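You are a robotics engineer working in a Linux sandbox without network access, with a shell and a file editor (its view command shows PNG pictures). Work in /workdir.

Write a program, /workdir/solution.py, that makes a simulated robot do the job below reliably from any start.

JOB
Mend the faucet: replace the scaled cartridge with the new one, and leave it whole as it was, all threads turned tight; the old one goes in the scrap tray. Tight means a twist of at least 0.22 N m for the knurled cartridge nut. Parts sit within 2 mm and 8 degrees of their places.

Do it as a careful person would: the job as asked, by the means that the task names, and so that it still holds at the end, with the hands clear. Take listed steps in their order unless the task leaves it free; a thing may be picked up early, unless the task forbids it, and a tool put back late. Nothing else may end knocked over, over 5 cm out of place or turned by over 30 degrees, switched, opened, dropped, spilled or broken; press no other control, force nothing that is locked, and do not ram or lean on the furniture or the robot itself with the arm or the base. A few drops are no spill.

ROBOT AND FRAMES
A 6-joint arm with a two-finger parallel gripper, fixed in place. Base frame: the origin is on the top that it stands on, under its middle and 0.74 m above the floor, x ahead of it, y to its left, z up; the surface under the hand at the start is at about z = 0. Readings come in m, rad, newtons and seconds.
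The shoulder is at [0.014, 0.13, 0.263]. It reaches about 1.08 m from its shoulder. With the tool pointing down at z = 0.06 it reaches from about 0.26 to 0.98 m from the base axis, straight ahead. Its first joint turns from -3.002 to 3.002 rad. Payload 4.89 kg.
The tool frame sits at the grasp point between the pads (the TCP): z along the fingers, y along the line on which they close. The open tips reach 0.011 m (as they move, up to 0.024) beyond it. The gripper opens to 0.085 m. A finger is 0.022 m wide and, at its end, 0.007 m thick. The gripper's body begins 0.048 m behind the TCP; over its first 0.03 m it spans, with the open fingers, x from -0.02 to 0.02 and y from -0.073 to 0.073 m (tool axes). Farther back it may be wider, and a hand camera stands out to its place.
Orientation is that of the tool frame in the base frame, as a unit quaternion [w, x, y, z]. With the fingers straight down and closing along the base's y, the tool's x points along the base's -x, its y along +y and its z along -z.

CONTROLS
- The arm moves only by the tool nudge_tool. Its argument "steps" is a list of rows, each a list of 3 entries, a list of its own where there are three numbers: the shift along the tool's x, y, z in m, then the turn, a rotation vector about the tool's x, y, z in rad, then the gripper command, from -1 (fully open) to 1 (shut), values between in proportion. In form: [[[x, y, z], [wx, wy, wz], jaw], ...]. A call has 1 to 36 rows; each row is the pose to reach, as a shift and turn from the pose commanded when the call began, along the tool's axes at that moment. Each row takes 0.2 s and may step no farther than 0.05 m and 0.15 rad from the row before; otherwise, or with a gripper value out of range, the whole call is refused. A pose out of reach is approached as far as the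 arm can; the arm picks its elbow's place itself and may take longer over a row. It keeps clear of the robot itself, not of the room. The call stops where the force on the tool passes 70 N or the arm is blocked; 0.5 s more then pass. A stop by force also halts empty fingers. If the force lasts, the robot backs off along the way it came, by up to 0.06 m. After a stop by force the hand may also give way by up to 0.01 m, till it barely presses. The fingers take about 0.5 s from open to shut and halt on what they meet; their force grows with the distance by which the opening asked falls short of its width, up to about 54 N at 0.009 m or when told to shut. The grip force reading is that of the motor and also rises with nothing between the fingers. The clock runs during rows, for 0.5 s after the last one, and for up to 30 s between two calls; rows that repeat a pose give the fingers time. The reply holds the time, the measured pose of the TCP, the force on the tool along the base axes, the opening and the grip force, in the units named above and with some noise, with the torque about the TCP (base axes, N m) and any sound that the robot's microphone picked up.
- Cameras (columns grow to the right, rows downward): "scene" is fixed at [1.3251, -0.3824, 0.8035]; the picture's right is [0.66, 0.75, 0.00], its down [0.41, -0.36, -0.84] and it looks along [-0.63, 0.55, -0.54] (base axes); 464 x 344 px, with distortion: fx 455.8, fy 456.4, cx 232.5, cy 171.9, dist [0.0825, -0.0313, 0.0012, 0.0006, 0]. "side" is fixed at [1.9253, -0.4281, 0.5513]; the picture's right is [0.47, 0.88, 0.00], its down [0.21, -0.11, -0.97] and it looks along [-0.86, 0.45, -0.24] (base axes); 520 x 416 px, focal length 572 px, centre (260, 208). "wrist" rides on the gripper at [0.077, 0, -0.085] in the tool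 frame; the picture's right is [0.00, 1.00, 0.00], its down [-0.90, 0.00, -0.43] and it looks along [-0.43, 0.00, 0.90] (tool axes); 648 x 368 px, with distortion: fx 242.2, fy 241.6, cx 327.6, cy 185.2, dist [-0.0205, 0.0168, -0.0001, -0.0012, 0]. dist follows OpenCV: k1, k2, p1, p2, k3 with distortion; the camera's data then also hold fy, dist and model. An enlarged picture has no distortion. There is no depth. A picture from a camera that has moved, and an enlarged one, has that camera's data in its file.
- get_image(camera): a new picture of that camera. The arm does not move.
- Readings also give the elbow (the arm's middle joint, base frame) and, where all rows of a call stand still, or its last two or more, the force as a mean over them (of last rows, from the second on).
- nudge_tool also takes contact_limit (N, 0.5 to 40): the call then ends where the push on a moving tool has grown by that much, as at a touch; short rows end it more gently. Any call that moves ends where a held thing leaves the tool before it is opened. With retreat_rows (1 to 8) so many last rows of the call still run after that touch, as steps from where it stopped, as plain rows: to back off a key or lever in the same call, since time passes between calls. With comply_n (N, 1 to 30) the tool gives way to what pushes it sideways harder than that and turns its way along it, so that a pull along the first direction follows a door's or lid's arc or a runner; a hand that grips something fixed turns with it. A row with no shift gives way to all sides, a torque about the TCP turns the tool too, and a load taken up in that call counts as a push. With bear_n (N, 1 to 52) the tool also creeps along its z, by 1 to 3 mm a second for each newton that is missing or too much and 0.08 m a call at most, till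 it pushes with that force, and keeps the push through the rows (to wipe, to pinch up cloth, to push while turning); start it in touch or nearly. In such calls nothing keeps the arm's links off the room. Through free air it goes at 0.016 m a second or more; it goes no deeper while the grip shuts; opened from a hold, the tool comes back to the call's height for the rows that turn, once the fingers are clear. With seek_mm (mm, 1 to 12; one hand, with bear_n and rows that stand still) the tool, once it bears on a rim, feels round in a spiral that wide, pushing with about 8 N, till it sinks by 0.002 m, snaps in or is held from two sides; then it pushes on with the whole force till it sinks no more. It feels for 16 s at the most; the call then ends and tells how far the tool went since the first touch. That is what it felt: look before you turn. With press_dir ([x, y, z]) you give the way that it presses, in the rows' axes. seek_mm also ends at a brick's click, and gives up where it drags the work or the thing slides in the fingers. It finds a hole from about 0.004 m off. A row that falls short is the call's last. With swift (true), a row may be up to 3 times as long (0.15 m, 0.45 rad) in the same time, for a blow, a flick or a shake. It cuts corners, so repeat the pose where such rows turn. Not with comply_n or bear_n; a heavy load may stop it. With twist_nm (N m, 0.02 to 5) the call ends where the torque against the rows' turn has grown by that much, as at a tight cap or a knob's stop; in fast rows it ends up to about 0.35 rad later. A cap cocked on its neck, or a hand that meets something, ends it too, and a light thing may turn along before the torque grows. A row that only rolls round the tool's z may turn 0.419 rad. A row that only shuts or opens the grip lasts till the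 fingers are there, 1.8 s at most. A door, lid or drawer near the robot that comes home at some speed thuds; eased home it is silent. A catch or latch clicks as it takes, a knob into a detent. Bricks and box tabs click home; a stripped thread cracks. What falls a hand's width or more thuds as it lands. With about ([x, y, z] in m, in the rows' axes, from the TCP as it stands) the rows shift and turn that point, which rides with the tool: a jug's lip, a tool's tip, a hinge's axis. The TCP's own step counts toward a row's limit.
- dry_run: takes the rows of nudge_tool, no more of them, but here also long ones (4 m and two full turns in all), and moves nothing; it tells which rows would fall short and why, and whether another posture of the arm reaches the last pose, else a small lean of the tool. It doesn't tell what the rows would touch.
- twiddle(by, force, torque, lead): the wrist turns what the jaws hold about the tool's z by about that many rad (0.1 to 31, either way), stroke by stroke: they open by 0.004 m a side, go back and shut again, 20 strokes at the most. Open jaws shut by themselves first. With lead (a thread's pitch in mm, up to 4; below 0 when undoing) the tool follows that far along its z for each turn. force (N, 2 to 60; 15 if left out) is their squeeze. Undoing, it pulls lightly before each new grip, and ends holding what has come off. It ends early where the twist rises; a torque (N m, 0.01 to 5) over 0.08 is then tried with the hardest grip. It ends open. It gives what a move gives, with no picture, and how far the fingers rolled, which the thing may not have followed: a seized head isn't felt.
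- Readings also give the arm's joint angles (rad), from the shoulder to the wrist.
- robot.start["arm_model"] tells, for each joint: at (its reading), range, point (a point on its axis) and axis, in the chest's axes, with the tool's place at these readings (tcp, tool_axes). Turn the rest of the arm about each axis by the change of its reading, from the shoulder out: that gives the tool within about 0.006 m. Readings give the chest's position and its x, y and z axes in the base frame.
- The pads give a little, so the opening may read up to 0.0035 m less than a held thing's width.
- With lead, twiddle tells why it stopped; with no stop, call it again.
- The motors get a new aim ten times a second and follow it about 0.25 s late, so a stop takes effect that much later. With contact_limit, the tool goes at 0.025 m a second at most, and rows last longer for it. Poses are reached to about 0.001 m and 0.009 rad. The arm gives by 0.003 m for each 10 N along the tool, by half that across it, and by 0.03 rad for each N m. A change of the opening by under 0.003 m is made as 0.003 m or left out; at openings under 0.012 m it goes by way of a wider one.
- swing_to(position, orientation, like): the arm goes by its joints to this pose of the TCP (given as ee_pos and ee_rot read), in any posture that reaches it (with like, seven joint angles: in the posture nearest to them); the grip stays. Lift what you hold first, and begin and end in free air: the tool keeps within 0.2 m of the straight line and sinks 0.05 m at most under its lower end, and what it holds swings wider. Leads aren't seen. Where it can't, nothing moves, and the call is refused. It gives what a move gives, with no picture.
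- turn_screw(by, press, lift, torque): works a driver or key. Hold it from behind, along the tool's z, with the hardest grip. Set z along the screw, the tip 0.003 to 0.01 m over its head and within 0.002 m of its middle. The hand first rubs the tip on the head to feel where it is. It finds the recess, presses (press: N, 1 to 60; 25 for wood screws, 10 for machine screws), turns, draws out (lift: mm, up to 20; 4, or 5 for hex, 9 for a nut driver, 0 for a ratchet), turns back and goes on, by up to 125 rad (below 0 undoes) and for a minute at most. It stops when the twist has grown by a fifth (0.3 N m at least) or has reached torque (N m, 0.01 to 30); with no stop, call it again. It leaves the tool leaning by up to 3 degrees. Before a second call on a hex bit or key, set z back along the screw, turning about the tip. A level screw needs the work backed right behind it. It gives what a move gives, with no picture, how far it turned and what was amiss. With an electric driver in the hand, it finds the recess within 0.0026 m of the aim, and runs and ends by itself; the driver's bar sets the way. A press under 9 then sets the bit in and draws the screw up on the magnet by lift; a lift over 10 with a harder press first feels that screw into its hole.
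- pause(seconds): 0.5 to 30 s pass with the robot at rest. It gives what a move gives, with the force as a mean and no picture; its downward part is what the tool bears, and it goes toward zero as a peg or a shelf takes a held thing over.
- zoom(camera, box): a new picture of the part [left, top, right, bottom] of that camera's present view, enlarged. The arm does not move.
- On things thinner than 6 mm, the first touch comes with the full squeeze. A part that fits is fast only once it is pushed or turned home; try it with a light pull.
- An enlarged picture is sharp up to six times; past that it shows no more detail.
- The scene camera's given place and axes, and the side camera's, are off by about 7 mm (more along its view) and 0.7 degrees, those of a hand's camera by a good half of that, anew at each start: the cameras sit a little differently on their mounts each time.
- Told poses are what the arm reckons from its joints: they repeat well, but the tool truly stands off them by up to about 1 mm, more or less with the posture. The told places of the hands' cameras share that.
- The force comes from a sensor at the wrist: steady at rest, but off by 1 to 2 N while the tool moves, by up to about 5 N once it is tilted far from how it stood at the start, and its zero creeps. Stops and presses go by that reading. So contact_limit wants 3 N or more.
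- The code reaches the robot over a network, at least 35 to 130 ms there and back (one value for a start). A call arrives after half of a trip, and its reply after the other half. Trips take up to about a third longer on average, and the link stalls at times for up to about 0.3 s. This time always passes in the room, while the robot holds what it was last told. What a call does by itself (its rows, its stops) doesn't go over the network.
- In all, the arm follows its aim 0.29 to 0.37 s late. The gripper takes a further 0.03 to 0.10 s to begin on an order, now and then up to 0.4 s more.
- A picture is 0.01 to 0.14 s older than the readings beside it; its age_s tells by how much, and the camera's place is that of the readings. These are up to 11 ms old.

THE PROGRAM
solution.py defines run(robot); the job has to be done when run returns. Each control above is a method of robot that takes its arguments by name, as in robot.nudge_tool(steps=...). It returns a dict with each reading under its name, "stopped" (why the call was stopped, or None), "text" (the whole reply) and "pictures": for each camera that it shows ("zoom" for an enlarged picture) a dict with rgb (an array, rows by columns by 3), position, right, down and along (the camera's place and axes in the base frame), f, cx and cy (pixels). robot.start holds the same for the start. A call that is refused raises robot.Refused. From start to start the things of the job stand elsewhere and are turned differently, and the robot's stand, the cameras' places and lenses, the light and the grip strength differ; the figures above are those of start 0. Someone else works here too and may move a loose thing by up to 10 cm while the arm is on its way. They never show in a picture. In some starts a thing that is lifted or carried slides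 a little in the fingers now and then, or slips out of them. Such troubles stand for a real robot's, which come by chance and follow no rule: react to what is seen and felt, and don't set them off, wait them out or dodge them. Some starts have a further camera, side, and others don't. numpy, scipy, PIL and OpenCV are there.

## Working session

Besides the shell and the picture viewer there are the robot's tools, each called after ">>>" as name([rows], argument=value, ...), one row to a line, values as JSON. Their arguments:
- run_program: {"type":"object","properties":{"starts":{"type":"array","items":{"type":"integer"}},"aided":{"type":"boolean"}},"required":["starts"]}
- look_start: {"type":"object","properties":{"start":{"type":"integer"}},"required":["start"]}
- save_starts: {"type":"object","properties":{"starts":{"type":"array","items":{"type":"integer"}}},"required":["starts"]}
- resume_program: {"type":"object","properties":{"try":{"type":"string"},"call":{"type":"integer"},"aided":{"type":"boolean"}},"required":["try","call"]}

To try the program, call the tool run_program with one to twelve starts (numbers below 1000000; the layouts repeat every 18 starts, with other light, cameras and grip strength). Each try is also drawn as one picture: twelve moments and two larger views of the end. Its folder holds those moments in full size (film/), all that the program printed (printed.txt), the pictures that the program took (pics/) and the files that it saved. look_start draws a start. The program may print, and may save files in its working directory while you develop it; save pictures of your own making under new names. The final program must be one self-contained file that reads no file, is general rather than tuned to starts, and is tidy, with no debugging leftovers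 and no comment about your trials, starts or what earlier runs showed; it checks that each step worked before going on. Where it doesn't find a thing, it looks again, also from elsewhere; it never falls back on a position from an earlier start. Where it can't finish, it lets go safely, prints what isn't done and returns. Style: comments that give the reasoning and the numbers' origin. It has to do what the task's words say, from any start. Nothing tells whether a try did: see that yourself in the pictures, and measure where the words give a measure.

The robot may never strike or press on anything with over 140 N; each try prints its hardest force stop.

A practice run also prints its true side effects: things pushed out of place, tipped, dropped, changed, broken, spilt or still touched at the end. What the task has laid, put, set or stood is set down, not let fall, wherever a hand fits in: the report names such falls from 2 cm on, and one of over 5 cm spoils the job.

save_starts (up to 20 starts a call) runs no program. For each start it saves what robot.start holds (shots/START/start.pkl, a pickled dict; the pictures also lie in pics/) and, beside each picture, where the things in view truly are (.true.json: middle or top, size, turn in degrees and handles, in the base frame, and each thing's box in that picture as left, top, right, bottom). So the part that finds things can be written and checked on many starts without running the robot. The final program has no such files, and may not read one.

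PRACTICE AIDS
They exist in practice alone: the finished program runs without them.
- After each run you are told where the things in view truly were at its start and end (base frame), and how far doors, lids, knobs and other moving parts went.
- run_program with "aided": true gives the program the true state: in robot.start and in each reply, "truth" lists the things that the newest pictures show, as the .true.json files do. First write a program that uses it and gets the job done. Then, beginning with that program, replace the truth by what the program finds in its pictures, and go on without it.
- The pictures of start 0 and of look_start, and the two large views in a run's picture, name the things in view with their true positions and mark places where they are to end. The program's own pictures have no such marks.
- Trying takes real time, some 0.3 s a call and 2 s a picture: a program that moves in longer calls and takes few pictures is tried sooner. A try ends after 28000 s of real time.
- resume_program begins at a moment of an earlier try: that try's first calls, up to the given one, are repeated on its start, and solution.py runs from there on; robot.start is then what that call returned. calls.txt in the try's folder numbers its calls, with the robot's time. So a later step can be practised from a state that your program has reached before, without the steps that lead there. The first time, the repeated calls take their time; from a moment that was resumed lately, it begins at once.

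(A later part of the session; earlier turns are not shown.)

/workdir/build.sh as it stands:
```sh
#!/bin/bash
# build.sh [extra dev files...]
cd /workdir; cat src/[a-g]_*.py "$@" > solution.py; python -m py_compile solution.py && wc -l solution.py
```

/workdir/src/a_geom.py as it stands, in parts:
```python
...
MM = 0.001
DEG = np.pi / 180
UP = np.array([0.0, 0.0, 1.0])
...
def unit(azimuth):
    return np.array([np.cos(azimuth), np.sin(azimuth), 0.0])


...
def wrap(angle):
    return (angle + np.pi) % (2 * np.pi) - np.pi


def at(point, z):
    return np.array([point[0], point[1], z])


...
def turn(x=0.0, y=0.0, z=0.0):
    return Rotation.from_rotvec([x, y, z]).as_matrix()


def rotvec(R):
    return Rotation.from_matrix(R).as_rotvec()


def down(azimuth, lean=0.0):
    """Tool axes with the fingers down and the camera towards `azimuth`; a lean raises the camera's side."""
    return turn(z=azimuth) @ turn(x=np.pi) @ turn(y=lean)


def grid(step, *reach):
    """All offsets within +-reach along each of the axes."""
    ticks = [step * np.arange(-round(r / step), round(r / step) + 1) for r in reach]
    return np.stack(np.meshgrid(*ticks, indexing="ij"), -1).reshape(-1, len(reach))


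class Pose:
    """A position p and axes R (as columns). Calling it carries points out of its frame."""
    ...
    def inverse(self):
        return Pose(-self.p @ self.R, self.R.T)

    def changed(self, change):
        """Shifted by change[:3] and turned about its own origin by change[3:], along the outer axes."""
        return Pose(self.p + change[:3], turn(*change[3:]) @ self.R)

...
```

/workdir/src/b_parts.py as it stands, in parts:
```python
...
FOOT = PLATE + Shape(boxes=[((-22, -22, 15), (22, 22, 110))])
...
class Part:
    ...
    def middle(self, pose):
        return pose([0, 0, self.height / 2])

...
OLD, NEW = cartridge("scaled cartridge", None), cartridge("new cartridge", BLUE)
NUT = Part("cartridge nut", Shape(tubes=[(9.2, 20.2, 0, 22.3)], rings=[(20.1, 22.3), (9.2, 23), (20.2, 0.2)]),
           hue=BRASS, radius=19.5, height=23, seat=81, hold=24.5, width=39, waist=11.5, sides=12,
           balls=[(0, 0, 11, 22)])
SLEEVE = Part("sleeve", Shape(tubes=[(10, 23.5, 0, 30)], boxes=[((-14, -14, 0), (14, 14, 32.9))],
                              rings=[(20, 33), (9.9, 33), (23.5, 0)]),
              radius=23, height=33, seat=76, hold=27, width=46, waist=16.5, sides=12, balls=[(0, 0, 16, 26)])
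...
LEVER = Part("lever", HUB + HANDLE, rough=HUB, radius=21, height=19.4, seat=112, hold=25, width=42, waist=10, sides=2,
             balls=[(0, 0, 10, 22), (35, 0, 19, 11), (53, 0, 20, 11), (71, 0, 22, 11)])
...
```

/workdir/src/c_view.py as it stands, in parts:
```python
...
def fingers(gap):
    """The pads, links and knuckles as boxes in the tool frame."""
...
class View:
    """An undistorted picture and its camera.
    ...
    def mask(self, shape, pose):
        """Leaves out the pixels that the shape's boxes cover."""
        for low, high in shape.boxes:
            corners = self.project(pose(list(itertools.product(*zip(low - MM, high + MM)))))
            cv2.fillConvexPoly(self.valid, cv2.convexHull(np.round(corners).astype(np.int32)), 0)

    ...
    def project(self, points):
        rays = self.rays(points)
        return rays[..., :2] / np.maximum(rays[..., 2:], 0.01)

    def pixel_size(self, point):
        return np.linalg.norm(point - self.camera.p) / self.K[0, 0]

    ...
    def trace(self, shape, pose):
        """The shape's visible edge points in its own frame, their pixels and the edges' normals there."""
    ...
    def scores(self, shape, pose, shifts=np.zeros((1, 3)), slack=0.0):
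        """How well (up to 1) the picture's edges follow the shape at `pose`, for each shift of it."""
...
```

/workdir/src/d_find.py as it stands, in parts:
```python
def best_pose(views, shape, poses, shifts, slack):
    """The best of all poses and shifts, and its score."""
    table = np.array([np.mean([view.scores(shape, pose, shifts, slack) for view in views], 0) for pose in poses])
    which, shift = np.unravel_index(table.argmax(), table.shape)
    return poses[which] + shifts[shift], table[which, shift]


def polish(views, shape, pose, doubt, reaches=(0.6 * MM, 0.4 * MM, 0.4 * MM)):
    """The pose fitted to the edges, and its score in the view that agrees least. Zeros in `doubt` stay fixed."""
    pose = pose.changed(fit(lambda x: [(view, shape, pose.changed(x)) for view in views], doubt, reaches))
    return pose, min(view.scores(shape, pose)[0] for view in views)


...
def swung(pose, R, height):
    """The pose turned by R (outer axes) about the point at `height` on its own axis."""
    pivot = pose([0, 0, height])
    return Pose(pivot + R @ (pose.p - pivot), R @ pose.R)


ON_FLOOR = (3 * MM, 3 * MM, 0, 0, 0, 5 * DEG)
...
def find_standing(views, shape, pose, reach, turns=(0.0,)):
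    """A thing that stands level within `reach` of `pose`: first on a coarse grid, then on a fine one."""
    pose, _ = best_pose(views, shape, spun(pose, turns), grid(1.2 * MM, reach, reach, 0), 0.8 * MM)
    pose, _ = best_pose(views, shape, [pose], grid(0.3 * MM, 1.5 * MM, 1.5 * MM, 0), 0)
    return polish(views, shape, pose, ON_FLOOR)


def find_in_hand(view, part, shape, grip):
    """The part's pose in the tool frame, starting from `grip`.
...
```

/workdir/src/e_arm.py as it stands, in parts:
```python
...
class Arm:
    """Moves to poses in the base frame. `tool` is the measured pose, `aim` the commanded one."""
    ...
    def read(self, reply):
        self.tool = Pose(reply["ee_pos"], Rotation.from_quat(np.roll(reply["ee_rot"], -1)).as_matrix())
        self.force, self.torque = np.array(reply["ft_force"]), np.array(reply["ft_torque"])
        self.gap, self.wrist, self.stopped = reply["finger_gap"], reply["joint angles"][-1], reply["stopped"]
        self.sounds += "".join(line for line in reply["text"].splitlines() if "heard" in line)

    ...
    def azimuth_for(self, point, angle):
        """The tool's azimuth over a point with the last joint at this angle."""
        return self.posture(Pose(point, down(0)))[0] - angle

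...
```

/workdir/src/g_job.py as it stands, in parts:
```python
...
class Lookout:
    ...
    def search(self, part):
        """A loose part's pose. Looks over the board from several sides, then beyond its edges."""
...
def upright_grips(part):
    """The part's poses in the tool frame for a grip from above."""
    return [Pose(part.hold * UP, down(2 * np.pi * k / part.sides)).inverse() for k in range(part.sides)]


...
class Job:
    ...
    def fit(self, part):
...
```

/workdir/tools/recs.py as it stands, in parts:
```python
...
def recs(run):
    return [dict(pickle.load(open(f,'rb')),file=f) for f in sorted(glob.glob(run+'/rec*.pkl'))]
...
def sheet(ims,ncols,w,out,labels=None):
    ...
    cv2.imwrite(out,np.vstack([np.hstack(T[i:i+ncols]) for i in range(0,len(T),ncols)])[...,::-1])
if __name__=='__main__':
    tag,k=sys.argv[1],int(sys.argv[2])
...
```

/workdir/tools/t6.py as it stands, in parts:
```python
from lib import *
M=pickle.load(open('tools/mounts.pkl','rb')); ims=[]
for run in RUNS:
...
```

>>> run_program(starts=[0,17], aided=true)

```text
start 0: the program ran to its end; ended at 429 s after 225 calls; force stops 0; side effects: none; picture: runs/016_start0/film.png
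truly, at the start (base frame, m): mixer faucet body middle [0.517, 0.302, 0.057], turned -6.0 degrees; new cartridge middle [0.721, 0.411, 0.041], turned 87.0 degrees; faucet sleeve middle [0.521, 0.334, 0.105], turned -6.0 degrees; mixer faucet lever middle [0.518, 0.306, 0.137], turned -6.0 degrees; mixer scrap top [0.722, 0.253, 0.016], turned -60.0 degrees; beige work board middle [0.553, 0.282, 0.006], turned -3.0 degrees; faucet leaflet middle [0.528, 0.589, 0.133], turned -1.0 degrees
truly, at the end (base frame, m): mixer faucet body middle [0.518, 0.302, 0.057], turned -6.0 degrees; new cartridge middle [0.523, 0.334, 0.107], turned -7.0 degrees; faucet sleeve middle [0.521, 0.334, 0.105], turned -4.0 degrees; mixer faucet lever middle [0.518, 0.306, 0.137], turned -6.0 degrees; scaled cartridge middle [0.725, 0.253, 0.045], turned -30.0 degrees; mixer scrap top [0.722, 0.253, 0.016], turned -60.0 degrees; scrap tray middle [0.722, 0.253, 0.023], turned -60.0 degrees; beige work board middle [0.553, 0.282, 0.006], turned -3.0 degrees; faucet leaflet middle [0.528, 0.589, 0.133], turned -1.0 degrees; mesh strainer middle [0.84, 0.1, 0.01], turned -9.0 degrees
The faucet is mended.

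start 17: the program ran to its end; ended at 938 s after 420 calls; force stops 0; side effects: none; picture: runs/016_start17/film.png
truly, at the start (base frame, m): mixer faucet body middle [0.346, 0.143, 0.057], turned -33.0 degrees; new cartridge middle [0.457, 0.394, 0.023], turned 176.0 degrees; faucet sleeve middle [0.364, 0.171, 0.105], turned -33.0 degrees; mixer faucet lever middle [0.349, 0.147, 0.137], turned -33.0 degrees; mixer scrap top [0.596, 0.223, 0.016], turned -92.0 degrees; scrap tray middle [0.596, 0.223, 0.023], turned -92.0 degrees; mesh strainer middle [0.74, 0.05, 0.01], turned -9.0 degrees; beige work board middle [0.391, 0.218, 0.006], turned -2.0 degrees
truly, at the end (base frame, m): mixer faucet body middle [0.347, 0.144, 0.057], turned -32.0 degrees; new cartridge middle [0.366, 0.17, 0.107], turned -32.0 degrees; faucet sleeve middle [0.364, 0.171, 0.105], turned -34.0 degrees; mixer faucet lever middle [0.349, 0.147, 0.137], turned -33.0 degrees; scaled cartridge middle [0.598, 0.222, 0.045], turned -33.0 degrees; mixer scrap top [0.597, 0.223, 0.016], turned -92.0 degrees; scrap tray middle [0.597, 0.223, 0.023], turned -92.0 degrees; beige work board middle [0.391, 0.218, 0.006], turned -2.0 degrees; mesh strainer middle [0.74, 0.05, 0.01], turned -9.0 degrees; faucet leaflet middle [0.343, 0.515, 0.133], turned -6.0 degrees
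Setback: the fingers didn't close on the new cartridge
Setback: the hand touched something on its way down
Setback: the fingers didn't close on the new cartridge
Setback: the hand touched something on its way down
Setback: the new cartridge won't stand
Setback: the part slipped out of the fingers
The faucet is mended.
```

```bash
cd /workdir; grep -v -E "^\[[0-9]+\]     p=|  pic " runs/016_start0/log.txt | cut -c1-190
```

```text
[6]   plate 0.78 (521.0 331.3 12.0) az=84.0 tilt=0.0
[6]   plate 0.86 (523.2 333.1 12.0) az=84.0 tilt=0.0
[19] CAL 0.48 mount (4.1 -3.2 -8.5) faucet (521.3 334.3 12.0) az=-96.4 tilt=0.0
[19]   tray 0.95 (719.7 251.1 34.0) az=120.0 tilt=0.0 [0.722, 0.253, 0.016]
[19]   tray 0.96 (719.4 255.6 34.0) az=120.0 tilt=0.0 [0.722, 0.253, 0.016]
[19]   propose new cartridge ['0.59(710 393)']
[19]   propose new cartridge ['0.65(707 412)']
[28]   anyhow 0.77 (721.5 408.6 11.0) az=-3.2 tilt=0.2
[28]   anyhow 0.62 (721.2 408.7 47.7) az=-32.7 tilt=177.6
[28]   anyhow 0.18 (741.5 398.3 21.6) az=64.4 tilt=92.8
[28]   anyhow 0.23 (730.1 428.5 29.8) az=155.3 tilt=87.8
[28]   standing 0.77 moved (0.0 0.3 0.0) 0.0
[28]   standing 0.72 moved (-0.0 0.2 0.0) -0.4
[28]   standing 0.65 moved (0.1 0.3 0.0) -0.5
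[28]   standing 0.66 moved (-0.0 0.2 0.0) 0.3
[28] EXAMINE new cartridge (706.5 412.1 41.0) -> (721.6 408.8 12.0) az=-3.2 tilt=0.0 ERR (0.6 -0.7 0.0) -0.2 truetilt=0
[28] == remove lever
[33]   standing 0.87 moved (0.2 -0.3 0.0) 0.1
[33] ONFAUCET lever 0.90 off seat (-0.1 0.1 -0.2) (521.4 334.1 123.8) az=-96.2 tilt=0.5 ERR (0.4 -0.2 -0.2) -0.2 truetilt=0
[33] == take_off lever
[41] == park
[41] PLACE lever (395.7 269.5 12.0) az=-120.0 tilt=0.0 30
[56]   standing 0.91 moved (0.4 0.1 0.0) -0.5
[56] CONFIRM lever (396.2 269.6 12.0) az=-120.5 tilt=0.0 ERR (0.9 -0.0 -0.0) -0.5 truetilt=0
[56] == remove sleeve
[59]   standing 0.95 moved (0.1 -0.3 0.0) -0.1
[59] ONFAUCET sleeve 0.79 off seat (-0.1 -0.0 0.1) (521.5 333.7 88.1) az=-96.3 tilt=0.2 ERR (0.5 -0.3 -0.4) -0.3 truetilt=0
[59] == take_off sleeve
[68] == park
[68] PLACE sleeve (380.7 370.4 12.0) az=-90.0 tilt=0.0 30
[84]   standing 0.89 moved (0.6 -0.0 0.0) 0.0
[84] CONFIRM sleeve (381.3 370.4 12.0) az=-90.0 tilt=0.0 ERR (0.3 0.4 -0.5) 1.0 truetilt=0
[84] == remove cartridge nut
[87]   standing 0.95 moved (-0.0 0.1 0.0) 0.0
[87] ONFAUCET cartridge nut 0.84 off seat (0.0 0.2 -0.3) (521.6 334.0 92.7) az=-96.3 tilt=0.3 ERR (0.6 -0.0 0.2) -0.3 truetilt=0
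[87] == take_off cartridge nut
[148] == park
[148] PLACE cartridge nut (593.5 219.8 12.0) az=180.0 tilt=0.0 30
[163]   standing 0.85 moved (-0.3 0.4 0.0) 0.0
[163] CONFIRM cartridge nut (593.2 220.1 12.0) az=-180.0 tilt=0.0 ERR (0.2 0.1 -0.5) 60.0 truetilt=0
[163] == scrap
[166]   standing 0.85 moved (-0.1 0.1 0.0) 0.2
[166] ONFAUCET scaled cartridge 0.78 off seat (0.3 0.1 0.2) (521.8 334.0 78.2) az=-96.0 tilt=0.3 ERR (0.3 -0.2 0.2) -0.0 truetilt=0
[166] == take_off scaled cartridge
[176]   tray 0.95 (723.1 253.1 34.0) az=120.0 tilt=0.0 [0.722, 0.252, 0.016]
[189]   standing 0.75 moved (1.1 0.6 0.0) 0.2
[189] CONFIRM scaled cartridge (724.2 253.7 16.0) az=-119.8 tilt=0.0 ERR (0.5 -0.0 0.0) 0.2 truetilt=0
[189] == fit new cartridge
[189] == pick new cartridge
[196]   standing 0.83 moved (-0.1 0.1 0.0) 0.2
[196] CONFIRM new cartridge (721.5 409.0 12.0) az=-3.0 tilt=0.0 ERR (0.5 0.5 0.0) 0.0 truetilt=0
[205]   standing 0.92 moved (-0.4 0.3 0.0) -0.0
[205] HAND new cartridge 0.72 slide (-1.2 0.2 3.9) rot (-0.3 1.6 0.6) 1.5 ERR (0.1 1.8 -3.9) -0.5 truetilt=0
[205]   faucet polish 0.85 moved (0.0 0.0 0.0)
[214]   standing 0.95 moved (0.4 0.1 0.0) 0.0
[214] ONFAUCET new cartridge 0.81 off seat (-0.1 -0.5 -0.1) (521.5 333.9 77.9) az=-96.6 tilt=0.4 ERR (1.0 -0.3 -0.1) -0.6 truetilt=0
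[214] == fit cartridge nut
[214] == pick cartridge nut
[223]   standing 0.86 moved (-0.0 0.0 0.0) 0.0
[223] CONFIRM cartridge nut (593.2 220.1 12.0) az=-180.0 tilt=0.0 ERR (0.2 0.1 -0.5) 60.0 truetilt=0
[233]   standing 0.94 moved (-0.3 -0.4 0.0) -0.1
[233] HAND cartridge nut 0.97 slide (-0.5 0.4 0.2) rot (0.0 -0.2 0.0) 0.4 ERR (-0.4 0.6 0.2) 60.3 truetilt=0
[233]   faucet polish 0.79 moved (0.2 -0.0 0.0)
[240] == tighten
[319]   standing 0.66 moved (1.5 0.2 0.0) -0.1
[319] ONFAUCET cartridge nut 0.82 off seat (-0.1 -0.0 -2.0) (522.9 334.1 91.0) az=-96.3 tilt=1.8 ERR (1.9 0.1 -1.5) 158.7 truetilt=0
[322]   standing 0.95 moved (-1.6 0.0 0.0) -0.0
[322] ONFAUCET cartridge nut 0.86 off seat (-0.0 -0.1 0.0) (521.4 334.0 93.0) az=-96.2 tilt=0.1 ERR (0.4 0.0 0.5) 158.8 truetilt=0
[322] == fit sleeve
[322] == pick sleeve
[330]   standing 0.92 moved (-0.3 0.3 0.0) 0.0
[330] CONFIRM sleeve (381.0 370.7 12.0) az=-90.0 tilt=0.0 ERR (-0.0 0.7 -0.5) 1.0 truetilt=0
[340]   standing 0.95 moved (-0.1 -0.2 0.0) -0.1
[340] HAND sleeve 0.77 slide (0.2 0.4 0.5) rot (-0.0 0.3 0.0) 0.3 ERR (0.3 -0.1 0.1) 1.7 truetilt=0
[340]   faucet polish 0.85 moved (0.1 0.0 0.0)
[347] == push_home sleeve
[365]   standing 0.94 moved (0.3 0.1 0.0) 0.1
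[365] ONFAUCET sleeve 0.73 off seat (-0.0 0.1 0.1) (521.6 334.2 88.1) az=-96.1 tilt=0.1 ERR (0.6 0.2 -0.4) -2.1 truetilt=0
[365] == fit lever
[365] == pick lever
[374]   standing 0.89 moved (-0.3 0.1 0.0) 0.2
[374] CONFIRM lever (395.9 269.7 12.0) az=-120.4 tilt=0.0 ERR (0.6 0.1 -0.0) -0.4 truetilt=0
[384]   standing 0.71 moved (0.1 -0.2 0.0) -0.0
[384] HAND lever 0.88 slide (0.3 0.4 0.7) rot (-0.0 0.3 -0.3) 0.4 ERR (0.4 0.1 -1.0) 0.0 truetilt=0
[384]   faucet polish 0.63 moved (-0.0 0.2 0.0)
[399] == push_home lever
[417]   standing 0.93 moved (0.2 0.1 0.0) 0.0
[417] ONFAUCET lever 0.85 off seat (-0.1 0.1 -0.3) (521.8 334.4 123.7) az=-96.1 tilt=0.3 ERR (0.8 0.0 -0.3) -0.1 truetilt=0
[417] == check_scrap
[420]   tray 0.95 (723.1 253.1 34.0) az=120.0 tilt=0.0 [0.722, 0.253, 0.016]
[426]   anyhow 0.62 (723.6 253.6 14.5) az=-119.6 tilt=0.3
[426]   anyhow 0.45 (724.5 253.5 60.7) az=137.5 tilt=177.0
[426]   anyhow 0.21 (677.2 262.3 22.6) az=-91.3 tilt=90.1
[426]   anyhow 0.17 (745.4 253.4 31.9) az=89.0 tilt=90.1
[426]   standing 0.59 moved (0.6 0.0 0.0) -0.8
[426]   standing 0.48 moved (0.7 0.1 0.0) 0.7
[426]   standing 0.48 moved (0.6 0.0 0.0) -1.2
[426]   standing 0.48 moved (0.6 -0.0 0.0) 5.8
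[426] EXAMINE scaled cartridge (724.2 253.7 45.0) -> (724.2 253.6 16.0) az=-120.4 tilt=0.0 ERR (0.5 -0.1 0.0) -0.4 truetilt=0
[426] == recover
```

```bash
cd /workdir; grep -v -E "  pic |plate|tray|propose|standing" runs/016_start17/log.txt | awk '/EXAMINE new/&&!d{print;d=1} /== fit new/{f=1} /== fit cartridge nut/{f=0} f' | grep -v anyhow | cut -c1-170 | awk '/^\[[0-9]+\]     p=/{last=$0; if($0~/TOUCH|stopped|heard/)print; next} /SETBACK/{print last} {print}'
```

```text
[28] EXAMINE new cartridge (453.5 368.9 29.0) -> (456.7 367.1 9.4) az=-4.6 tilt=66.3 mid=(458.4 393.6 21.0) TRUE mid=(457.0 394.0 23.0) yaw=176.0 tilt=65
[190] == fit new cartridge
[190] == tip new cartridge
[206] PLACE new cartridge (206.2 300.2 24.5) az=120.0 tilt=90.0 30
[221]     p=(196.7 316.9 45.6) az=120 ln=5 q7=1.75 F=(0.1 -0.5 -0.2) T=(0.07 0.07 0.01) gap=28.4 TOUCH
[226] EXAMINE new cartridge (191.7 325.3 24.5) -> (209.4 301.1 26.0) az=-157.9 tilt=89.6 mid=(195.3 326.5 26.2) TRUE mid=(194.0 326.0 25.0) yaw=-151.0 tilt=90
[226] == tip new cartridge
[240]     p=(192.4 330.1 41.1) az=119 ln=40 q7=2.35 F=(-0.3 -2.0 2.4) T=(0.38 0.05 0.11) gap=0.0
[240] !! SETBACK in tip the fingers didn't close on the new cartridge
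[240] == recover
[243] == fit new cartridge
[247] ONFAUCET new cartridge 0.15 off seat (0.1 -0.1 -1.6) None TRUE None TRUE mid=(206.0 263.0 24.0) yaw=-156.0 tilt=90
[247] == search new cartridge
[259] EXAMINE new cartridge (206.0 262.4 24.5) -> (218.7 237.0 23.8) az=26.4 tilt=89.3 mid=(206.8 263.5 24.2) TRUE mid=(206.0 263.0 24.0) yaw=-156.0 tilt=90
[259] == tip new cartridge
[276]     p=(223.7 248.4 67.1) az=-92 ln=0 q7=-1.01 F=(0.4 -0.1 2.7) T=(0.07 -0.01 0.01) gap=39.2 TOUCH
[276]     p=(223.7 248.4 67.1) az=-92 ln=0 q7=-1.01 F=(0.4 -0.1 2.7) T=(0.07 -0.01 0.01) gap=39.2 TOUCH
[276] !! SETBACK in tip the hand touched something on its way down
[276] == recover
[278] == fit new cartridge
[281] ONFAUCET new cartridge 0.14 off seat (0.0 0.0 -1.1) None TRUE None TRUE mid=(206.0 263.0 24.0) yaw=-156.0 tilt=90
[281] == search new cartridge
[293] EXAMINE new cartridge (206.0 262.4 24.5) -> (220.1 237.4 28.7) az=25.9 tilt=93.4 mid=(208.0 263.7 27.0) TRUE mid=(206.0 263.0 24.0) yaw=-156.0 tilt=90
[293] == tip new cartridge
[312]     p=(211.5 338.9 40.5) az=88 ln=0 q7=2.39 F=(0.1 0.1 0.9) T=(-0.03 0.00 0.02) gap=0.0
[312] !! SETBACK in tip the fingers didn't close on the new cartridge
[312] == recover
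[314] == fit new cartridge
[318] ONFAUCET new cartridge 0.06 off seat (0.1 -0.2 0.1) None TRUE None TRUE mid=(206.0 263.0 24.0) yaw=-156.0 tilt=90
[318] == search new cartridge
[333] EXAMINE new cartridge (221.0 263.9 41.0) -> (219.1 236.6 23.5) az=28.5 tilt=88.6 mid=(207.1 263.0 24.2) TRUE mid=(206.0 263.0 24.0) yaw=-156.0 tilt=90
[333] == tip new cartridge
[351]     p=(221.0 247.5 63.6) az=133 ln=0 q7=1.34 F=(0.3 0.4 0.9) T=(-0.01 0.04 -0.02) gap=38.8 TOUCH
[351]     p=(221.0 247.5 63.6) az=133 ln=0 q7=1.34 F=(0.3 0.4 0.9) T=(-0.01 0.04 -0.02) gap=38.8 TOUCH
[351] !! SETBACK in tip the hand touched something on its way down
[351] == recover
[353] == fit new cartridge
[356] ONFAUCET new cartridge 0.14 off seat (0.0 0.0 -1.1) None TRUE None TRUE mid=(206.0 263.0 24.0) yaw=-156.0 tilt=90
[356] == search new cartridge
[372] EXAMINE new cartridge (221.0 263.9 41.0) -> (219.2 236.6 23.4) az=29.1 tilt=88.6 mid=(207.2 263.0 24.2) TRUE mid=(206.0 263.0 24.0) yaw=-156.0 tilt=90
[372] == tip new cartridge
[392] PLACE new cartridge (548.9 135.3 24.5) az=-60.0 tilt=90.0 30
[408]     p=(567.1 103.0 35.6) az=120 ln=50 q7=0.52 F=(0.8 1.1 0.4) T=(-0.08 0.07 0.11) gap=28.0 TOUCH
[417] EXAMINE new cartridge (563.4 110.2 24.5) -> None TRUE None TRUE mid=(553.0 142.0 25.0) yaw=-172.0 tilt=90
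[417] == search new cartridge
[432] EXAMINE new cartridge (543.5 133.4 41.0) -> (558.0 112.9 24.9) az=160.4 tilt=89.5 mid=(554.0 141.6 25.2) TRUE mid=(553.0 142.0 25.0) yaw=-172.0 tilt=90
[432] == tip new cartridge
[450] PLACE new cartridge (286.5 335.0 24.5) az=-30.0 tilt=90.0 2
[468]     p=(291.8 332.5 41.8) az=-30 ln=50 q7=-1.50 F=(-0.6 -1.4 3.3) T=(0.25 0.20 0.16) gap=28.4 TOUCH
[477] EXAMINE new cartridge (311.6 320.5 24.5) -> (283.2 339.4 27.0) az=-119.7 tilt=94.2 mid=(308.0 324.5 24.9) TRUE mid=(310.0 326.0 24.0) yaw=59.0 tilt=90
[477] == tip new cartridge
[493] PLACE new cartridge (286.5 335.0 24.5) az=-30.0 tilt=90.0 4
[497]     p=(291.7 331.6 39.3) az=-30 ln=50 q7=-1.50 F=(-0.1 -1.6 3.3) T=(0.22 0.21 0.14) gap=28.4 TOUCH
[506] EXAMINE new cartridge (311.6 320.5 24.5) -> (286.9 333.0 26.9) az=-136.8 tilt=92.9 mid=(312.0 318.5 25.4) TRUE mid=(314.0 320.0 24.0) yaw=60.0 tilt=90
[506] == tip new cartridge
[523] PLACE new cartridge (548.9 135.3 24.5) az=-60.0 tilt=90.0 30
[540]     p=(567.1 105.5 40.3) az=120 ln=45 q7=0.58 F=(0.2 0.9 -0.4) T=(-0.05 0.08 0.07) gap=28.4 TOUCH
[549] EXAMINE new cartridge (563.4 110.2 24.5) -> (553.4 138.9 24.9) az=-149.4 tilt=89.7 mid=(568.3 114.0 25.0) TRUE mid=(570.0 114.0 23.0) yaw=31.0 tilt=90
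[549]     p=(602.5 42.9 310.2) az=120 ln=0 q7=0.87 F=(-0.2 0.3 0.5) T=(-0.04 -0.01 0.00) gap=38.8
[549] !! SETBACK in fit the new cartridge won't stand
[549] == recover
[552] == fit new cartridge
[552] == tip new cartridge
[567] PLACE new cartridge (231.7 323.7 12.0) az=-30.0 tilt=0.0 29
[584]     p=(219.4 332.6 44.6) az=-30 ln=50 q7=-1.25 F=(-0.2 -1.2 2.9) T=(0.24 0.20 0.17) gap=24.8 TOUCH
[590] EXAMINE new cartridge (231.7 323.7 41.0) -> (236.4 322.6 54.2) az=100.7 tilt=171.6 ERR (0.9 -1.1 42.2) 177.7 truetilt=0
[590] == tip new cartridge
[608] PLACE new cartridge (326.5 333.4 24.5) az=-30.0 tilt=90.0 3
[623]     p=(331.5 330.8 38.7) az=-30 ln=50 q7=-1.64 F=(-0.4 -1.8 2.8) T=(0.26 0.12 0.17) gap=24.0 TOUCH
[634] EXAMINE new cartridge (351.6 318.9 24.5) -> (357.1 316.4 23.1) az=-118.9 tilt=88.6 mid=(332.1 331.0 23.8) TRUE mid=(332.0 333.0 26.0) yaw=60.0 tilt=90
[634] == tip new cartridge
[650] PLACE new cartridge (563.4 110.2 12.0) az=90.0 tilt=0.0 30
[666]     p=(564.1 95.6 44.3) az=90 ln=50 q7=0.94 F=(-0.6 0.1 0.9) T=(0.04 -0.03 -0.06) gap=24.8 TOUCH
[675] EXAMINE new cartridge (563.4 110.2 41.0) -> (564.9 109.2 12.0) az=-143.8 tilt=0.0 ERR (-0.2 1.0 0.0) -0.8 truetilt=0
[675] == pick new cartridge
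[683] CONFIRM new cartridge (564.4 109.0 12.0) az=-143.2 tilt=0.0 ERR (-0.7 0.8 0.0) -0.2 truetilt=0
[692] HAND new cartridge 0.84 slide (0.8 0.0 3.9) rot (-0.2 2.1 0.5) 2.4 ERR (-0.4 0.6 -0.2) -0.9 truetilt=0
[692]   faucet polish 0.84 moved (-0.1 -0.1 0.0)
[697]     p=(362.5 172.4 170.2) az=148 ln=2 q7=0.70 F=(0.2 -0.4 0.4) T=(0.06 0.08 0.00) gap=8.0 TOUCH
[700]     p=(363.0 172.2 148.8) az=148 ln=2 q7=0.70 F=(0.2 -0.7 1.5) T=(0.09 0.07 0.00) gap=8.0 TOUCH
[702] ONFAUCET new cartridge 0.79 off seat (-0.0 0.2 0.1) (363.6 171.5 78.1) az=-122.3 tilt=0.2 ERR (-1.2 0.7 0.1) -0.3 truetilt=0
```

```bash
cd /workdir; awk -F'[][]' '($2>=226&&$2<=240)||($2>=259&&$2<=276)||($2>=293&&$2<=312)||($2>=372&&$2<=417)' runs/016_start17/log.txt | grep -v -E "anyhow|standing|plate|tray|propose" | cut -c1-260; grep -n -A3 "HAND new" runs/016_start0/log.txt | head -3; grep -B2 "HAND new" runs/016_start0/log.txt; grep -A40 "== tighten" runs/016_start0/log.txt | cut -c1-200 | tail -22; grep -A22 "== push_home lever" runs/016_start0/log.txt | cut -c1-140
```

```text
[226]     p=(197.2 317.5 237.1) az=120 ln=5 q7=1.75 F=(-0.1 -0.2 0.0) T=(0.07 0.01 -0.02) gap=38.8 out of reach, approached as far as the arm can: row 1 (row 1: the arm would meet the robot's body; short by 0.036 m and 0.0 rad)
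[226]   pic 19
[226] EXAMINE new cartridge (191.7 325.3 24.5) -> (209.4 301.1 26.0) az=-157.9 tilt=89.6 mid=(195.3 326.5 26.2) TRUE mid=(194.0 326.0 25.0) yaw=-151.0 tilt=90
[226] == tip new cartridge
[230]     p=(192.9 329.9 199.7) az=120 ln=40 q7=2.34 F=(0.0 -1.6 2.4) T=(0.33 0.08 0.06) gap=38.8
[238]     p=(192.5 329.9 56.9) az=120 ln=40 q7=2.34 F=(0.0 -1.6 2.1) T=(0.31 0.08 0.07) gap=38.8
[239]     p=(192.4 330.1 41.1) az=120 ln=40 q7=2.34 F=(-0.3 -1.7 2.3) T=(0.35 0.02 0.09) gap=38.8
[240]     p=(192.4 330.1 41.1) az=119 ln=40 q7=2.35 F=(-0.3 -2.0 2.4) T=(0.38 0.05 0.11) gap=0.0
[240] !! SETBACK in tip the fingers didn't close on the new cartridge
[240] == recover
[259]     p=(223.6 248.6 310.2) az=-92 ln=0 q7=-1.00 F=(0.1 -0.9 0.5) T=(0.15 0.01 -0.01) gap=38.8 out of reach, approached as far as the arm can: row 4 (row 4: the arm would meet the robot's body; short by 0.016 m and 0.0 rad)
[259]   pic 24
[259] EXAMINE new cartridge (206.0 262.4 24.5) -> (218.7 237.0 23.8) az=26.4 tilt=89.3 mid=(206.8 263.5 24.2) TRUE mid=(206.0 263.0 24.0) yaw=-156.0 tilt=90
[259] == tip new cartridge
[262]     p=(223.7 248.4 310.2) az=-92 ln=0 q7=-1.01 F=(0.2 -0.7 0.5) T=(0.12 0.02 -0.01) gap=38.8 out of reach, approached as far as the arm can: row 3 (row 3: the arm would meet the robot's body; short by 0.029 m and 0.14 rad)
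[270]     p=(223.4 248.7 167.5) az=-92 ln=0 q7=-1.01 F=(0.2 -0.8 1.5) T=(0.13 0.04 0.00) gap=38.8
[276]     p=(223.7 248.4 67.1) az=-92 ln=0 q7=-1.01 F=(0.4 -0.1 2.7) T=(0.07 -0.01 0.01) gap=39.2 TOUCH
[276] !! SETBACK in tip the hand touched something on its way down
[276] == recover
[293]     p=(212.4 339.8 310.4) az=88 ln=0 q7=2.39 F=(0.4 0.3 0.4) T=(-0.04 0.08 0.00) gap=39.2 out of reach, approached as far as the arm can: row 3 (row 3: the arm would meet the robot's body; short by 0.018 m and 0.0 rad)
[293]   pic 29
[293] EXAMINE new cartridge (206.0 262.4 24.5) -> (220.1 237.4 28.7) az=25.9 tilt=93.4 mid=(208.0 263.7 27.0) TRUE mid=(206.0 263.0 24.0) yaw=-156.0 tilt=90
[293] == tip new cartridge
[296]     p=(212.3 340.0 310.3) az=88 ln=0 q7=2.39 F=(0.4 0.1 0.4) T=(-0.02 0.07 -0.01) gap=39.2 out of reach, approached as far as the arm can: row 3 (row 3: the arm would meet the robot's body; short by 0.035 m and 0.14 rad)
[304]     p=(212.0 339.4 167.1) az=88 ln=0 q7=2.39 F=(0.0 -0.5 0.7) T=(0.09 0.01 0.00) gap=39.2
[311]     p=(211.5 338.9 40.5) az=88 ln=0 q7=2.39 F=(0.2 -0.3 1.0) T=(0.03 0.02 0.02) gap=39.2
[312]     p=(211.5 338.9 40.5) az=88 ln=0 q7=2.39 F=(0.1 0.1 0.9) T=(-0.03 0.00 0.02) gap=0.0
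[312] !! SETBACK in tip the fingers didn't close on the new cartridge
[312] == recover
[372]     p=(256.8 195.4 309.9) az=118 ln=0 q7=1.36 F=(0.1 0.2 0.5) T=(-0.02 0.03 -0.02) gap=38.8
[372]   pic 39
[372] EXAMINE new cartridge (221.0 263.9 41.0) -> (219.2 236.6 23.4) az=29.1 tilt=88.6 mid=(207.2 263.0 24.2) TRUE mid=(206.0 263.0 24.0) yaw=-156.0 tilt=90
[372] == tip new cartridge
[375]     p=(220.0 246.2 309.6) az=134 ln=0 q7=1.33 F=(0.6 -0.4 0.6) T=(0.09 0.09 -0.01) gap=38.8 out of reach, approached as far as the arm can: row 5 (row 5: the arm would meet the robot's body; short by 0.029 m and 0.122 rad)
[383]     p=(220.6 246.2 168.7) az=134 ln=0 q7=1.33 F=(-0.1 0.6 0.9) T=(-0.04 -0.03 0.01) gap=38.8
[391]     p=(219.6 246.2 37.4) az=134 ln=0 q7=1.33 F=(0.4 -0.3 1.0) T=(0.07 0.05 0.00) gap=38.8
[392]     p=(219.7 246.2 37.7) az=134 ln=0 q7=1.33 F=(0.7 0.0 0.9) T=(0.02 0.09 0.00) gap=28.0
[392] PLACE new cartridge (548.9 135.3 24.5) az=-60.0 tilt=90.0 30
[398]     p=(567.4 103.0 199.4) az=120 ln=50 q7=0.52 F=(0.1 1.3 -0.7) T=(-0.04 0.08 0.12) gap=28.0
[406]     p=(566.9 102.8 61.4) az=120 ln=50 q7=0.52 F=(0.0 1.0 -0.3) T=(-0.06 0.05 0.11) gap=28.0
[408]     p=(567.1 103.0 35.6) az=120 ln=50 q7=0.52 F=(0.8 1.1 0.4) T=(-0.08 0.07 0.11) gap=28.0 TOUCH
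[409]     p=(567.1 103.0 35.6) az=120 ln=50 q7=0.52 F=(0.0 1.1 -0.4) T=(-0.03 0.08 0.10) gap=39.2
[410]     p=(567.0 103.0 92.6) az=120 ln=50 q7=0.52 F=(0.1 1.5 -1.0) T=(0.00 0.11 0.14) gap=39.2
[414]     p=(513.4 196.5 309.8) az=120 ln=0 q7=1.18 F=(0.6 -0.6 0.7) T=(0.11 0.11 0.01) gap=39.2
[414]   pic 40
[417]     p=(602.6 43.7 309.9) az=120 ln=0 q7=0.88 F=(-0.1 0.5 0.4) T=(-0.08 0.01 -0.01) gap=39.2
[417]   pic 41
[417] EXAMINE new cartridge (563.4 110.2 24.5) -> None TRUE None TRUE mid=(553.0 142.0 25.0) yaw=-172.0 tilt=90
[417] == search new cartridge
155:[205] HAND new cartridge 0.72 slide (-1.2 0.2 3.9) rot (-0.3 1.6 0.6) 1.5 ERR (0.1 1.8 -3.9) -0.5 truetilt=0
156-[205]   faucet polish 0.85 moved (0.0 0.0 0.0)
157-[207]     p=(521.1 330.3 200.5) az=-96 ln=2 q7=-1.10 F=(0.1 0.1 0.3) T=(-0.03 0.02 0.00) gap=7.9
[205]   standing 0.92 moved (-0.4 0.3 0.0) -0.0
[205]   pic 20
[205] HAND new cartridge 0.72 slide (-1.2 0.2 3.9) rot (-0.3 1.6 0.6) 1.5 ERR (0.1 1.8 -3.9) -0.5 truetilt=0
[287]     p=(521.3 333.7 118.0) az=-35 ln=0 q7=-2.15 F=(0.5 0.0 0.6) T=(-0.01 0.07 0.00) gap=53.7
[289]     p=(521.3 333.9 118.3) az=-35 ln=0 q7=-2.15 F=(0.5 -0.1 0.3) T=(0.01 0.06 -0.01) gap=40.0
[290]     p=(521.3 333.9 118.3) az=-35 ln=0 q7=-2.15 F=(0.1 -0.1 3.1) T=(-0.02 0.09 -0.02) gap=40.0
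[297]     p=(521.3 333.9 117.3) az=82 ln=0 q7=2.10 F=(0.6 0.0 0.0) T=(-0.02 0.11 0.02) gap=40.0
[298]     p=(521.3 333.9 117.2) az=82 ln=0 q7=2.10 F=(0.3 -0.1 -0.2) T=(0.02 0.04 -0.01) gap=52.8
[301]     p=(521.7 333.6 117.0) az=-34 ln=0 q7=-2.15 F=(0.1 -0.3 0.7) T=(0.04 0.02 0.00) gap=52.8
[303]     p=(521.7 333.7 117.1) az=-34 ln=0 q7=-2.15 F=(0.8 -0.1 0.6) T=(-0.02 0.11 0.01) gap=40.0
[304]     p=(521.7 333.7 117.1) az=-34 ln=0 q7=-2.15 F=(-0.1 -0.5 3.2) T=(0.02 0.08 0.01) gap=40.0
[308]     p=(520.8 333.7 116.5) az=-150 ln=0 q7=-0.14 F=(-0.4 -0.1 0.4) T=(0.07 0.01 -0.18) gap=40.0 stopped in row 19: the torque grew by the amount asked; the commanded pose is now the measured one
[309]     p=(520.8 333.7 116.4) az=-151 ln=0 q7=-0.11 F=(-0.1 -0.2 0.6) T=(0.05 -0.01 0.17) gap=39.6
[310]     p=(520.7 333.7 116.4) az=-154 ln=0 q7=-0.07 F=(0.0 0.1 0.5) T=(0.01 0.01 -0.01) gap=39.6
[312]     p=(520.7 333.7 116.5) az=-156 ln=0 q7=-0.04 F=(1.5 -1.2 0.8) T=(0.22 0.02 0.08) gap=39.2
[313]     p=(520.7 333.7 116.5) az=-158 ln=0 q7=0.01 F=(-0.7 -0.1 1.0) T=(-0.39 -0.29 0.20) gap=39.2
[314]     p=(520.6 333.7 116.4) az=-160 ln=0 q7=0.05 F=(1.2 -2.0 0.3) T=(0.39 0.32 0.09) gap=39.2
[315]     p=(520.6 333.7 116.4) az=-162 ln=0 q7=0.08 F=(0.5 -1.1 0.8) T=(-0.30 -0.06 0.32) gap=38.7
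[316]     p=(520.6 333.7 116.3) az=-165 ln=0 q7=0.12 F=(0.1 1.7 0.2) T=(-0.37 -0.12 0.54) gap=38.7
[317]     p=(520.6 333.7 116.3) az=-165 ln=0 q7=0.13 F=(0.0 0.2 0.0) T=(-0.04 -0.01 -0.01) gap=52.8
[319]     p=(521.0 333.9 199.9) az=-165 ln=0 q7=0.13 F=(0.3 0.2 -0.5) T=(-0.03 0.04 -0.01) gap=52.8
[319]   pic 25
[319]   standing 0.66 moved (1.5 0.2 0.0) -0.1
[319] ONFAUCET cartridge nut 0.82 off seat (-0.1 -0.0 -2.0) (522.9 334.1 91.0) az=-96.3 tilt=1.8 ERR (1.9 0.1 -1.5) 158.7 truetilt=0
[322]     p=(523.1 334.3 199.7) az=-75 ln=0 q7=-1.44 F=(0.6 -0.4 -0.2) T=(0.06 0.08 -0.01) gap=52.8
[399] == push_home lever
[400]     p=(520.9 333.9 150.5) az=-96 ln=1 q7=-1.07 F=(1.2 2.1 4.6) T=(0.02 0.03 0.02) gap=42.0
[401]     p=(521.0 333.9 150.4) az=-96 ln=1 q7=-1.07 F=(0.3 1.8 9.1) T=(-0.02 0.06 0.01) gap=42.0
[402]     p=(521.2 333.9 150.3) az=-96 ln=1 q7=-1.07 F=(-0.7 1.0 14.3) T=(-0.02 0.14 0.01) gap=42.0
[402]     p=(521.2 334.0 150.2) az=-96 ln=1 q7=-1.07 F=(-1.8 1.1 16.7) T=(-0.07 0.15 0.00) gap=42.0
[403]     p=(521.2 334.0 150.1) az=-96 ln=1 q7=-1.07 F=(-3.6 0.2 21.6) T=(-0.03 0.12 0.00) gap=42.0
[405]     p=(521.1 334.0 150.5) az=-96 ln=1 q7=-1.07 F=(-0.5 0.1 -0.1) T=(-0.02 -0.08 0.01) gap=56.8
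[407]     p=(521.7 332.9 187.3) az=-96 ln=0 q7=-1.07 F=(-0.1 -0.1 -0.7) T=(0.02 -0.02 -0.01) gap=56.8
[408]     p=(521.7 332.9 187.3) az=-96 ln=0 q7=-1.07 F=(-0.2 -0.2 -0.4) T=(0.03 -0.04 -0.01) gap=21.6
[410]     p=(521.8 333.2 168.7) az=-96 ln=0 q7=-1.07 F=(0.2 0.5 1.0) T=(-0.05 0.01 0.00) gap=21.6 TOUCH
[411]     p=(521.9 333.2 168.6) az=-96 ln=0 q7=-1.07 F=(-0.5 0.0 4.6) T=(-0.03 0.02 0.01) gap=21.6
[411]     p=(522.0 333.3 168.5) az=-96 ln=0 q7=-1.07 F=(-2.5 -0.8 9.6) T=(-0.02 0.03 0.01) gap=21.6
[412]     p=(522.1 333.4 168.5) az=-96 ln=0 q7=-1.07 F=(-3.6 -1.1 14.5) T=(-0.08 0.07 0.00) gap=22.0
[413]     p=(522.2 333.4 168.4) az=-96 ln=0 q7=-1.07 F=(-4.7 -1.8 19.1) T=(-0.11 0.17 -0.02) gap=22.0
[414]     p=(522.3 333.4 168.3) az=-96 ln=0 q7=-1.07 F=(-5.9 -2.7 23.7) T=(-0.13 0.24 -0.03) gap=22.4
[415]     p=(522.3 333.5 168.2) az=-96 ln=0 q7=-1.07 F=(-5.3 -5.0 28.8) T=(-0.12 0.26 -0.03) gap=22.4
[416]     p=(522.6 333.5 168.2) az=-96 ln=0 q7=-1.07 F=(-6.4 -5.5 33.5) T=(-0.16 0.27 -0.03) gap=22.9 heard: snap
[417]     p=(521.3 333.5 199.7) az=-96 ln=0 q7=-1.07 F=(-0.3 0.6 -0.4) T=(-0.08 -0.05 -0.01) gap=21.6
[417]   pic 34
[417]   standing 0.93 moved (0.2 0.1 0.0) 0.0
[417] ONFAUCET lever 0.85 off seat (-0.1 0.1 -0.3) (521.8 334.4 123.7) az=-96.1 tilt=0.3 ERR (0.8 0.0 -0.3) -0.1 truetilt=0
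[417] == check_scrap
[420]     p=(729.6 313.0 259.8) az=-96 ln=0 q7=-1.21 F=(-0.3 0.3 -0.3) T=(-0.03 -0.05 -0.02) gap=21.6
```

```bash
cd /workdir; cat > tools/lib2.py <<'E'
import sys,time,pickle,glob; sys.path.insert(0,'/workdir/tools')
from recs import sheet
for f in sorted(glob.glob('/workdir/src/[a-g]_*.py')): exec(compile(open(f).read(),f,'exec'))
np.set_printoptions(precision=2,suppress=True,linewidth=200)
NAMES = {LEVER: 'mixer faucet lever', SLEEVE: 'faucet sleeve', NUT: 'knurled cartridge nut', OLD: 'scaled cartridge', NEW: 'new cartridge'}
def load(run,n):
    r=pickle.load(open(f'/workdir/runs/{run}/v{n:03d}.pkl','rb')); v=View(r['pic'],Pose(*r['seat']),Pose(*r['mount'])); v.truth=r['truth']; v.gap=r['gap']
    if r['pic'].get('dist') is not None: v.mask(fingers(r['gap']),v.tool)
    else: v.blockers.append((fingers(r['gap']),v.tool))
    return v
def truepose(t):
    n=t['name']; a=np.radians(t['yaw']-90); c=np.array(t['centre'])
    if 'body' in n: return Pose(at(c-.0325*unit(a),.012),turn(z=a))
    off={'mixer faucet lever':.0285*unit(a)}.get(n,.0015*unit(a+np.pi/2) if n.endswith('cartridge') else 0*c)
    return Pose(c-off-UP*t['size'][2]/2,turn(z=a))
def draw(v,items,k=1):
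    im=cv2.resize(v.rgb*(.55+.45*v.valid[...,None]),None,fx=k,fy=k,interpolation=cv2.INTER_CUBIC).clip(0,255).astype(np.uint8)
    for (s,p),c in zip(items,[(0,255,0),(255,0,0),(255,255,0)]*9):
        for u in v.trace(s,p)[1]:
            if np.abs(u).max()<3000: cv2.circle(im,tuple(np.round(((u+.5)*k-.5)*8).astype(int)),9,c,-1,cv2.LINE_AA,3)
    return im
def crop(im,v,p,size,k=1):
    u=v.project(p)*k; h=int(size/v.pixel_size(p)/2*k); return cv2.getRectSubPix(im,(2*h,2*h),tuple(map(float,u)))
E
cat > tools/u1.py <<'E'
from lib2 import *
v=load('016_start0',25); F=Pose([.5214,.334,.012],turn(z=-96.2*DEG))
a=find_standing([v],FOOT,F,.006,np.array([-2,0,2])*DEG); b=polish([v],FOOT,F,ON_FLOOR); print(a[1],b[1],b[0].p)
im1=draw(v,[(FOOT,F),(FOOT,a[0])],1.3)
v=load('016_start0',20); g=upright_grips(NEW)[0]
g=min(upright_grips(NEW),key=lambda g:abs(wrap((v.tool*g).azimuth+96*DEG)))
h,s=find_in_hand(v,NEW,NEW.shape,g); print(s,v.scores(NEW.shape,v.tool*g),polish([v],NEW.shape,v.tool*g,(MM,MM,.3*MM,DEG,DEG,DEG))[1])
sheet([im1,draw(v,[(NEW.shape,v.tool*g),(NEW.shape,v.tool*h)],2)],2,800,'view/a.png')
E
python tools/u1.py
```

```text
0.7241958 0.7241927 [0.52 0.33 0.01]
0.71906304 [0.6] 0.7856797
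```

View /workdir/view/a.png

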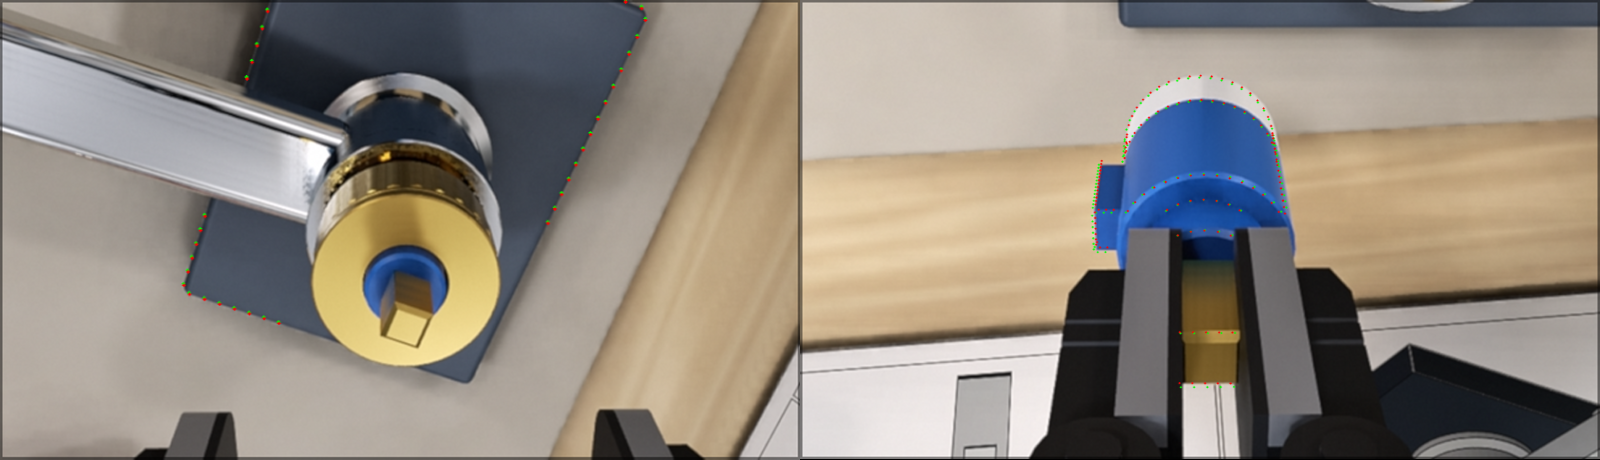

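```bash
cd /workdir; cat > tools/u2.py <<'E'
from lib2 import *
import recs as RC
M=pickle.load(open('tools/mounts.pkl','rb'))
def mk(r,m):
    v=View(r['pic'],Pose(r['pos'],r['R']).inverse()*View(r['pic']).camera,m); v.blockers.append((fingers(r['gap']),v.tool)); v.truth=r['truth']; return v
import re
n17=int(re.findall(r'pic (\d+)\n[^\n]*HAND new',open('runs/016_start17/log.txt').read())[0])
V=[load('016_start0',20),load('016_start17',n17)]+[mk([r for r in RC.recs(run) if r['tag']=='held new cartridge'][0],Pose(*M[run][:2])) for run in RC.RUNS]
pickle.dump([(v.rgb.shape) for v in V],open('/tmp/x','wb'))
def scan(v,shape):
    q=truepose(v.truth['new cartridge']); ray=NEW.middle(q)-v.camera.p; ray/=-ray[2]; out=[]
    for d in np.arange(-6,6.1,1.5):
        p=q+ray*d*MM
        p,_=best_pose([v],shape,[swung(p,turn(*(a*DEG*v.tool.R[:,1])),.04) for a in (-2,-1,0,1,2)],grid(.3*MM,1.8*MM,1.2*MM,0)@v.tool.R.T,0)
        held=v.tool.inverse()*p
        ch=fit(lambda x:[(v,shape,v.tool*held.changed(x))],(MM,MM,0,.3*DEG,2*DEG,2*DEG),(.5*MM,.4*MM))
        out.append(v.scores(shape,v.tool*held.changed(ch))[0])
    return np.array(out)
if __name__=='__main__':
  for v in V: s=scan(v,NEW.shape); print(s,-6+1.5*s.argmax())
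E
python tools/u2.py
cat > src/x1.py <<'E'
def run(robot):
    a = Arm(robot); out = []
    print(robot.dry_run(steps=[[[0.2, 0.0, 0.0], [0, 0, 0], -1], [[0.3, 0.0, 0.0], [0, 0, 0], -1], [[0.0, 0.0, 0.0], [0, 0, 0], -1]]))
    print(robot.dry_run(steps=[[[0.02, 0.0, 0.0], [0, 0, 0], -1]])['text'])
    for z in (.04, .2, .31):
        for q in (-1.6, 1.6, 0):
            line = f'z={z} q={q}: '
            for b in range(-120, 121, 20):
                rows = []
                for k in (1, 2, 3, 4):
                    p = at(.5 * unit((33 + (b - 33) * k / 4) * DEG), .3 if k < 4 else z); rows.append(Pose(p, down(a.azimuth_for(p, q * k / 4))))
                R = np.arange(.44, .19, -.02)
                for r in R:
                    p = at(r * unit(b * DEG), z); rows.append(Pose(p, down(a.azimuth_for(p, q))))
                t = robot.dry_run(steps=[[s.p.tolist(), rotvec(s.R).tolist(), -1] for s in (a.aim.inverse() * p for p in rows)])['text']
                import re
                m = re.search(r'row (\d+)', t); k = int(m[1]) - 5 if m else 99
                line += f'{b}:' + ('ok' if k == 99 else f'{R[k]*100:.0f}' if k >= 0 else 'X') + ('b' if 'body' in t else '') + ' '
            print(line)
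E
./build.sh src/x1.py
```

```text
[0.52 0.51 0.66 0.67 0.79 0.79 0.74 0.73 0.67] 1.5
[0.6  0.68 0.76 0.82 0.84 0.83 0.82 0.8  0.72] 0.0
[0.78 0.8  0.8  0.8  0.8  0.82 0.75 0.8  0.81] 1.5
[0.64 0.68 0.75 0.76 0.75 0.74 0.76 0.73 0.67] 3.0
[0.59 0.64 0.72 0.72 0.73 0.74 0.75 0.7  0.7 ] 3.0
[0.71 0.77 0.81 0.8  0.82 0.82 0.85 0.84 0.87] 6.0
[0.56 0.61 0.71 0.73 0.75 0.76 0.76 0.73 0.68] 1.5
[0.61 0.63 0.73 0.75 0.75 0.77 0.75 0.75 0.75] 1.5
[0.66 0.71 0.78 0.79 0.78 0.78 0.78 0.76 0.72] -1.5
[0.64 0.66 0.7  0.69 0.7  0.7  0.69 0.68 0.65] -3.0
[0.79 0.81 0.8  0.78 0.81 0.81 0.76 0.82 0.82] 6.0
[0.67 0.68 0.69 0.67 0.69 0.79 0.78 0.77 0.76] 1.5
[0.65 0.65 0.73 0.77 0.76 0.74 0.77 0.75 0.73] 3.0
[0.7  0.74 0.76 0.78 0.81 0.78 0.77 0.76 0.74] 0.0
[0.69 0.7  0.74 0.73 0.74 0.73 0.72 0.67 0.66] 0.0
1362 solution.py
```

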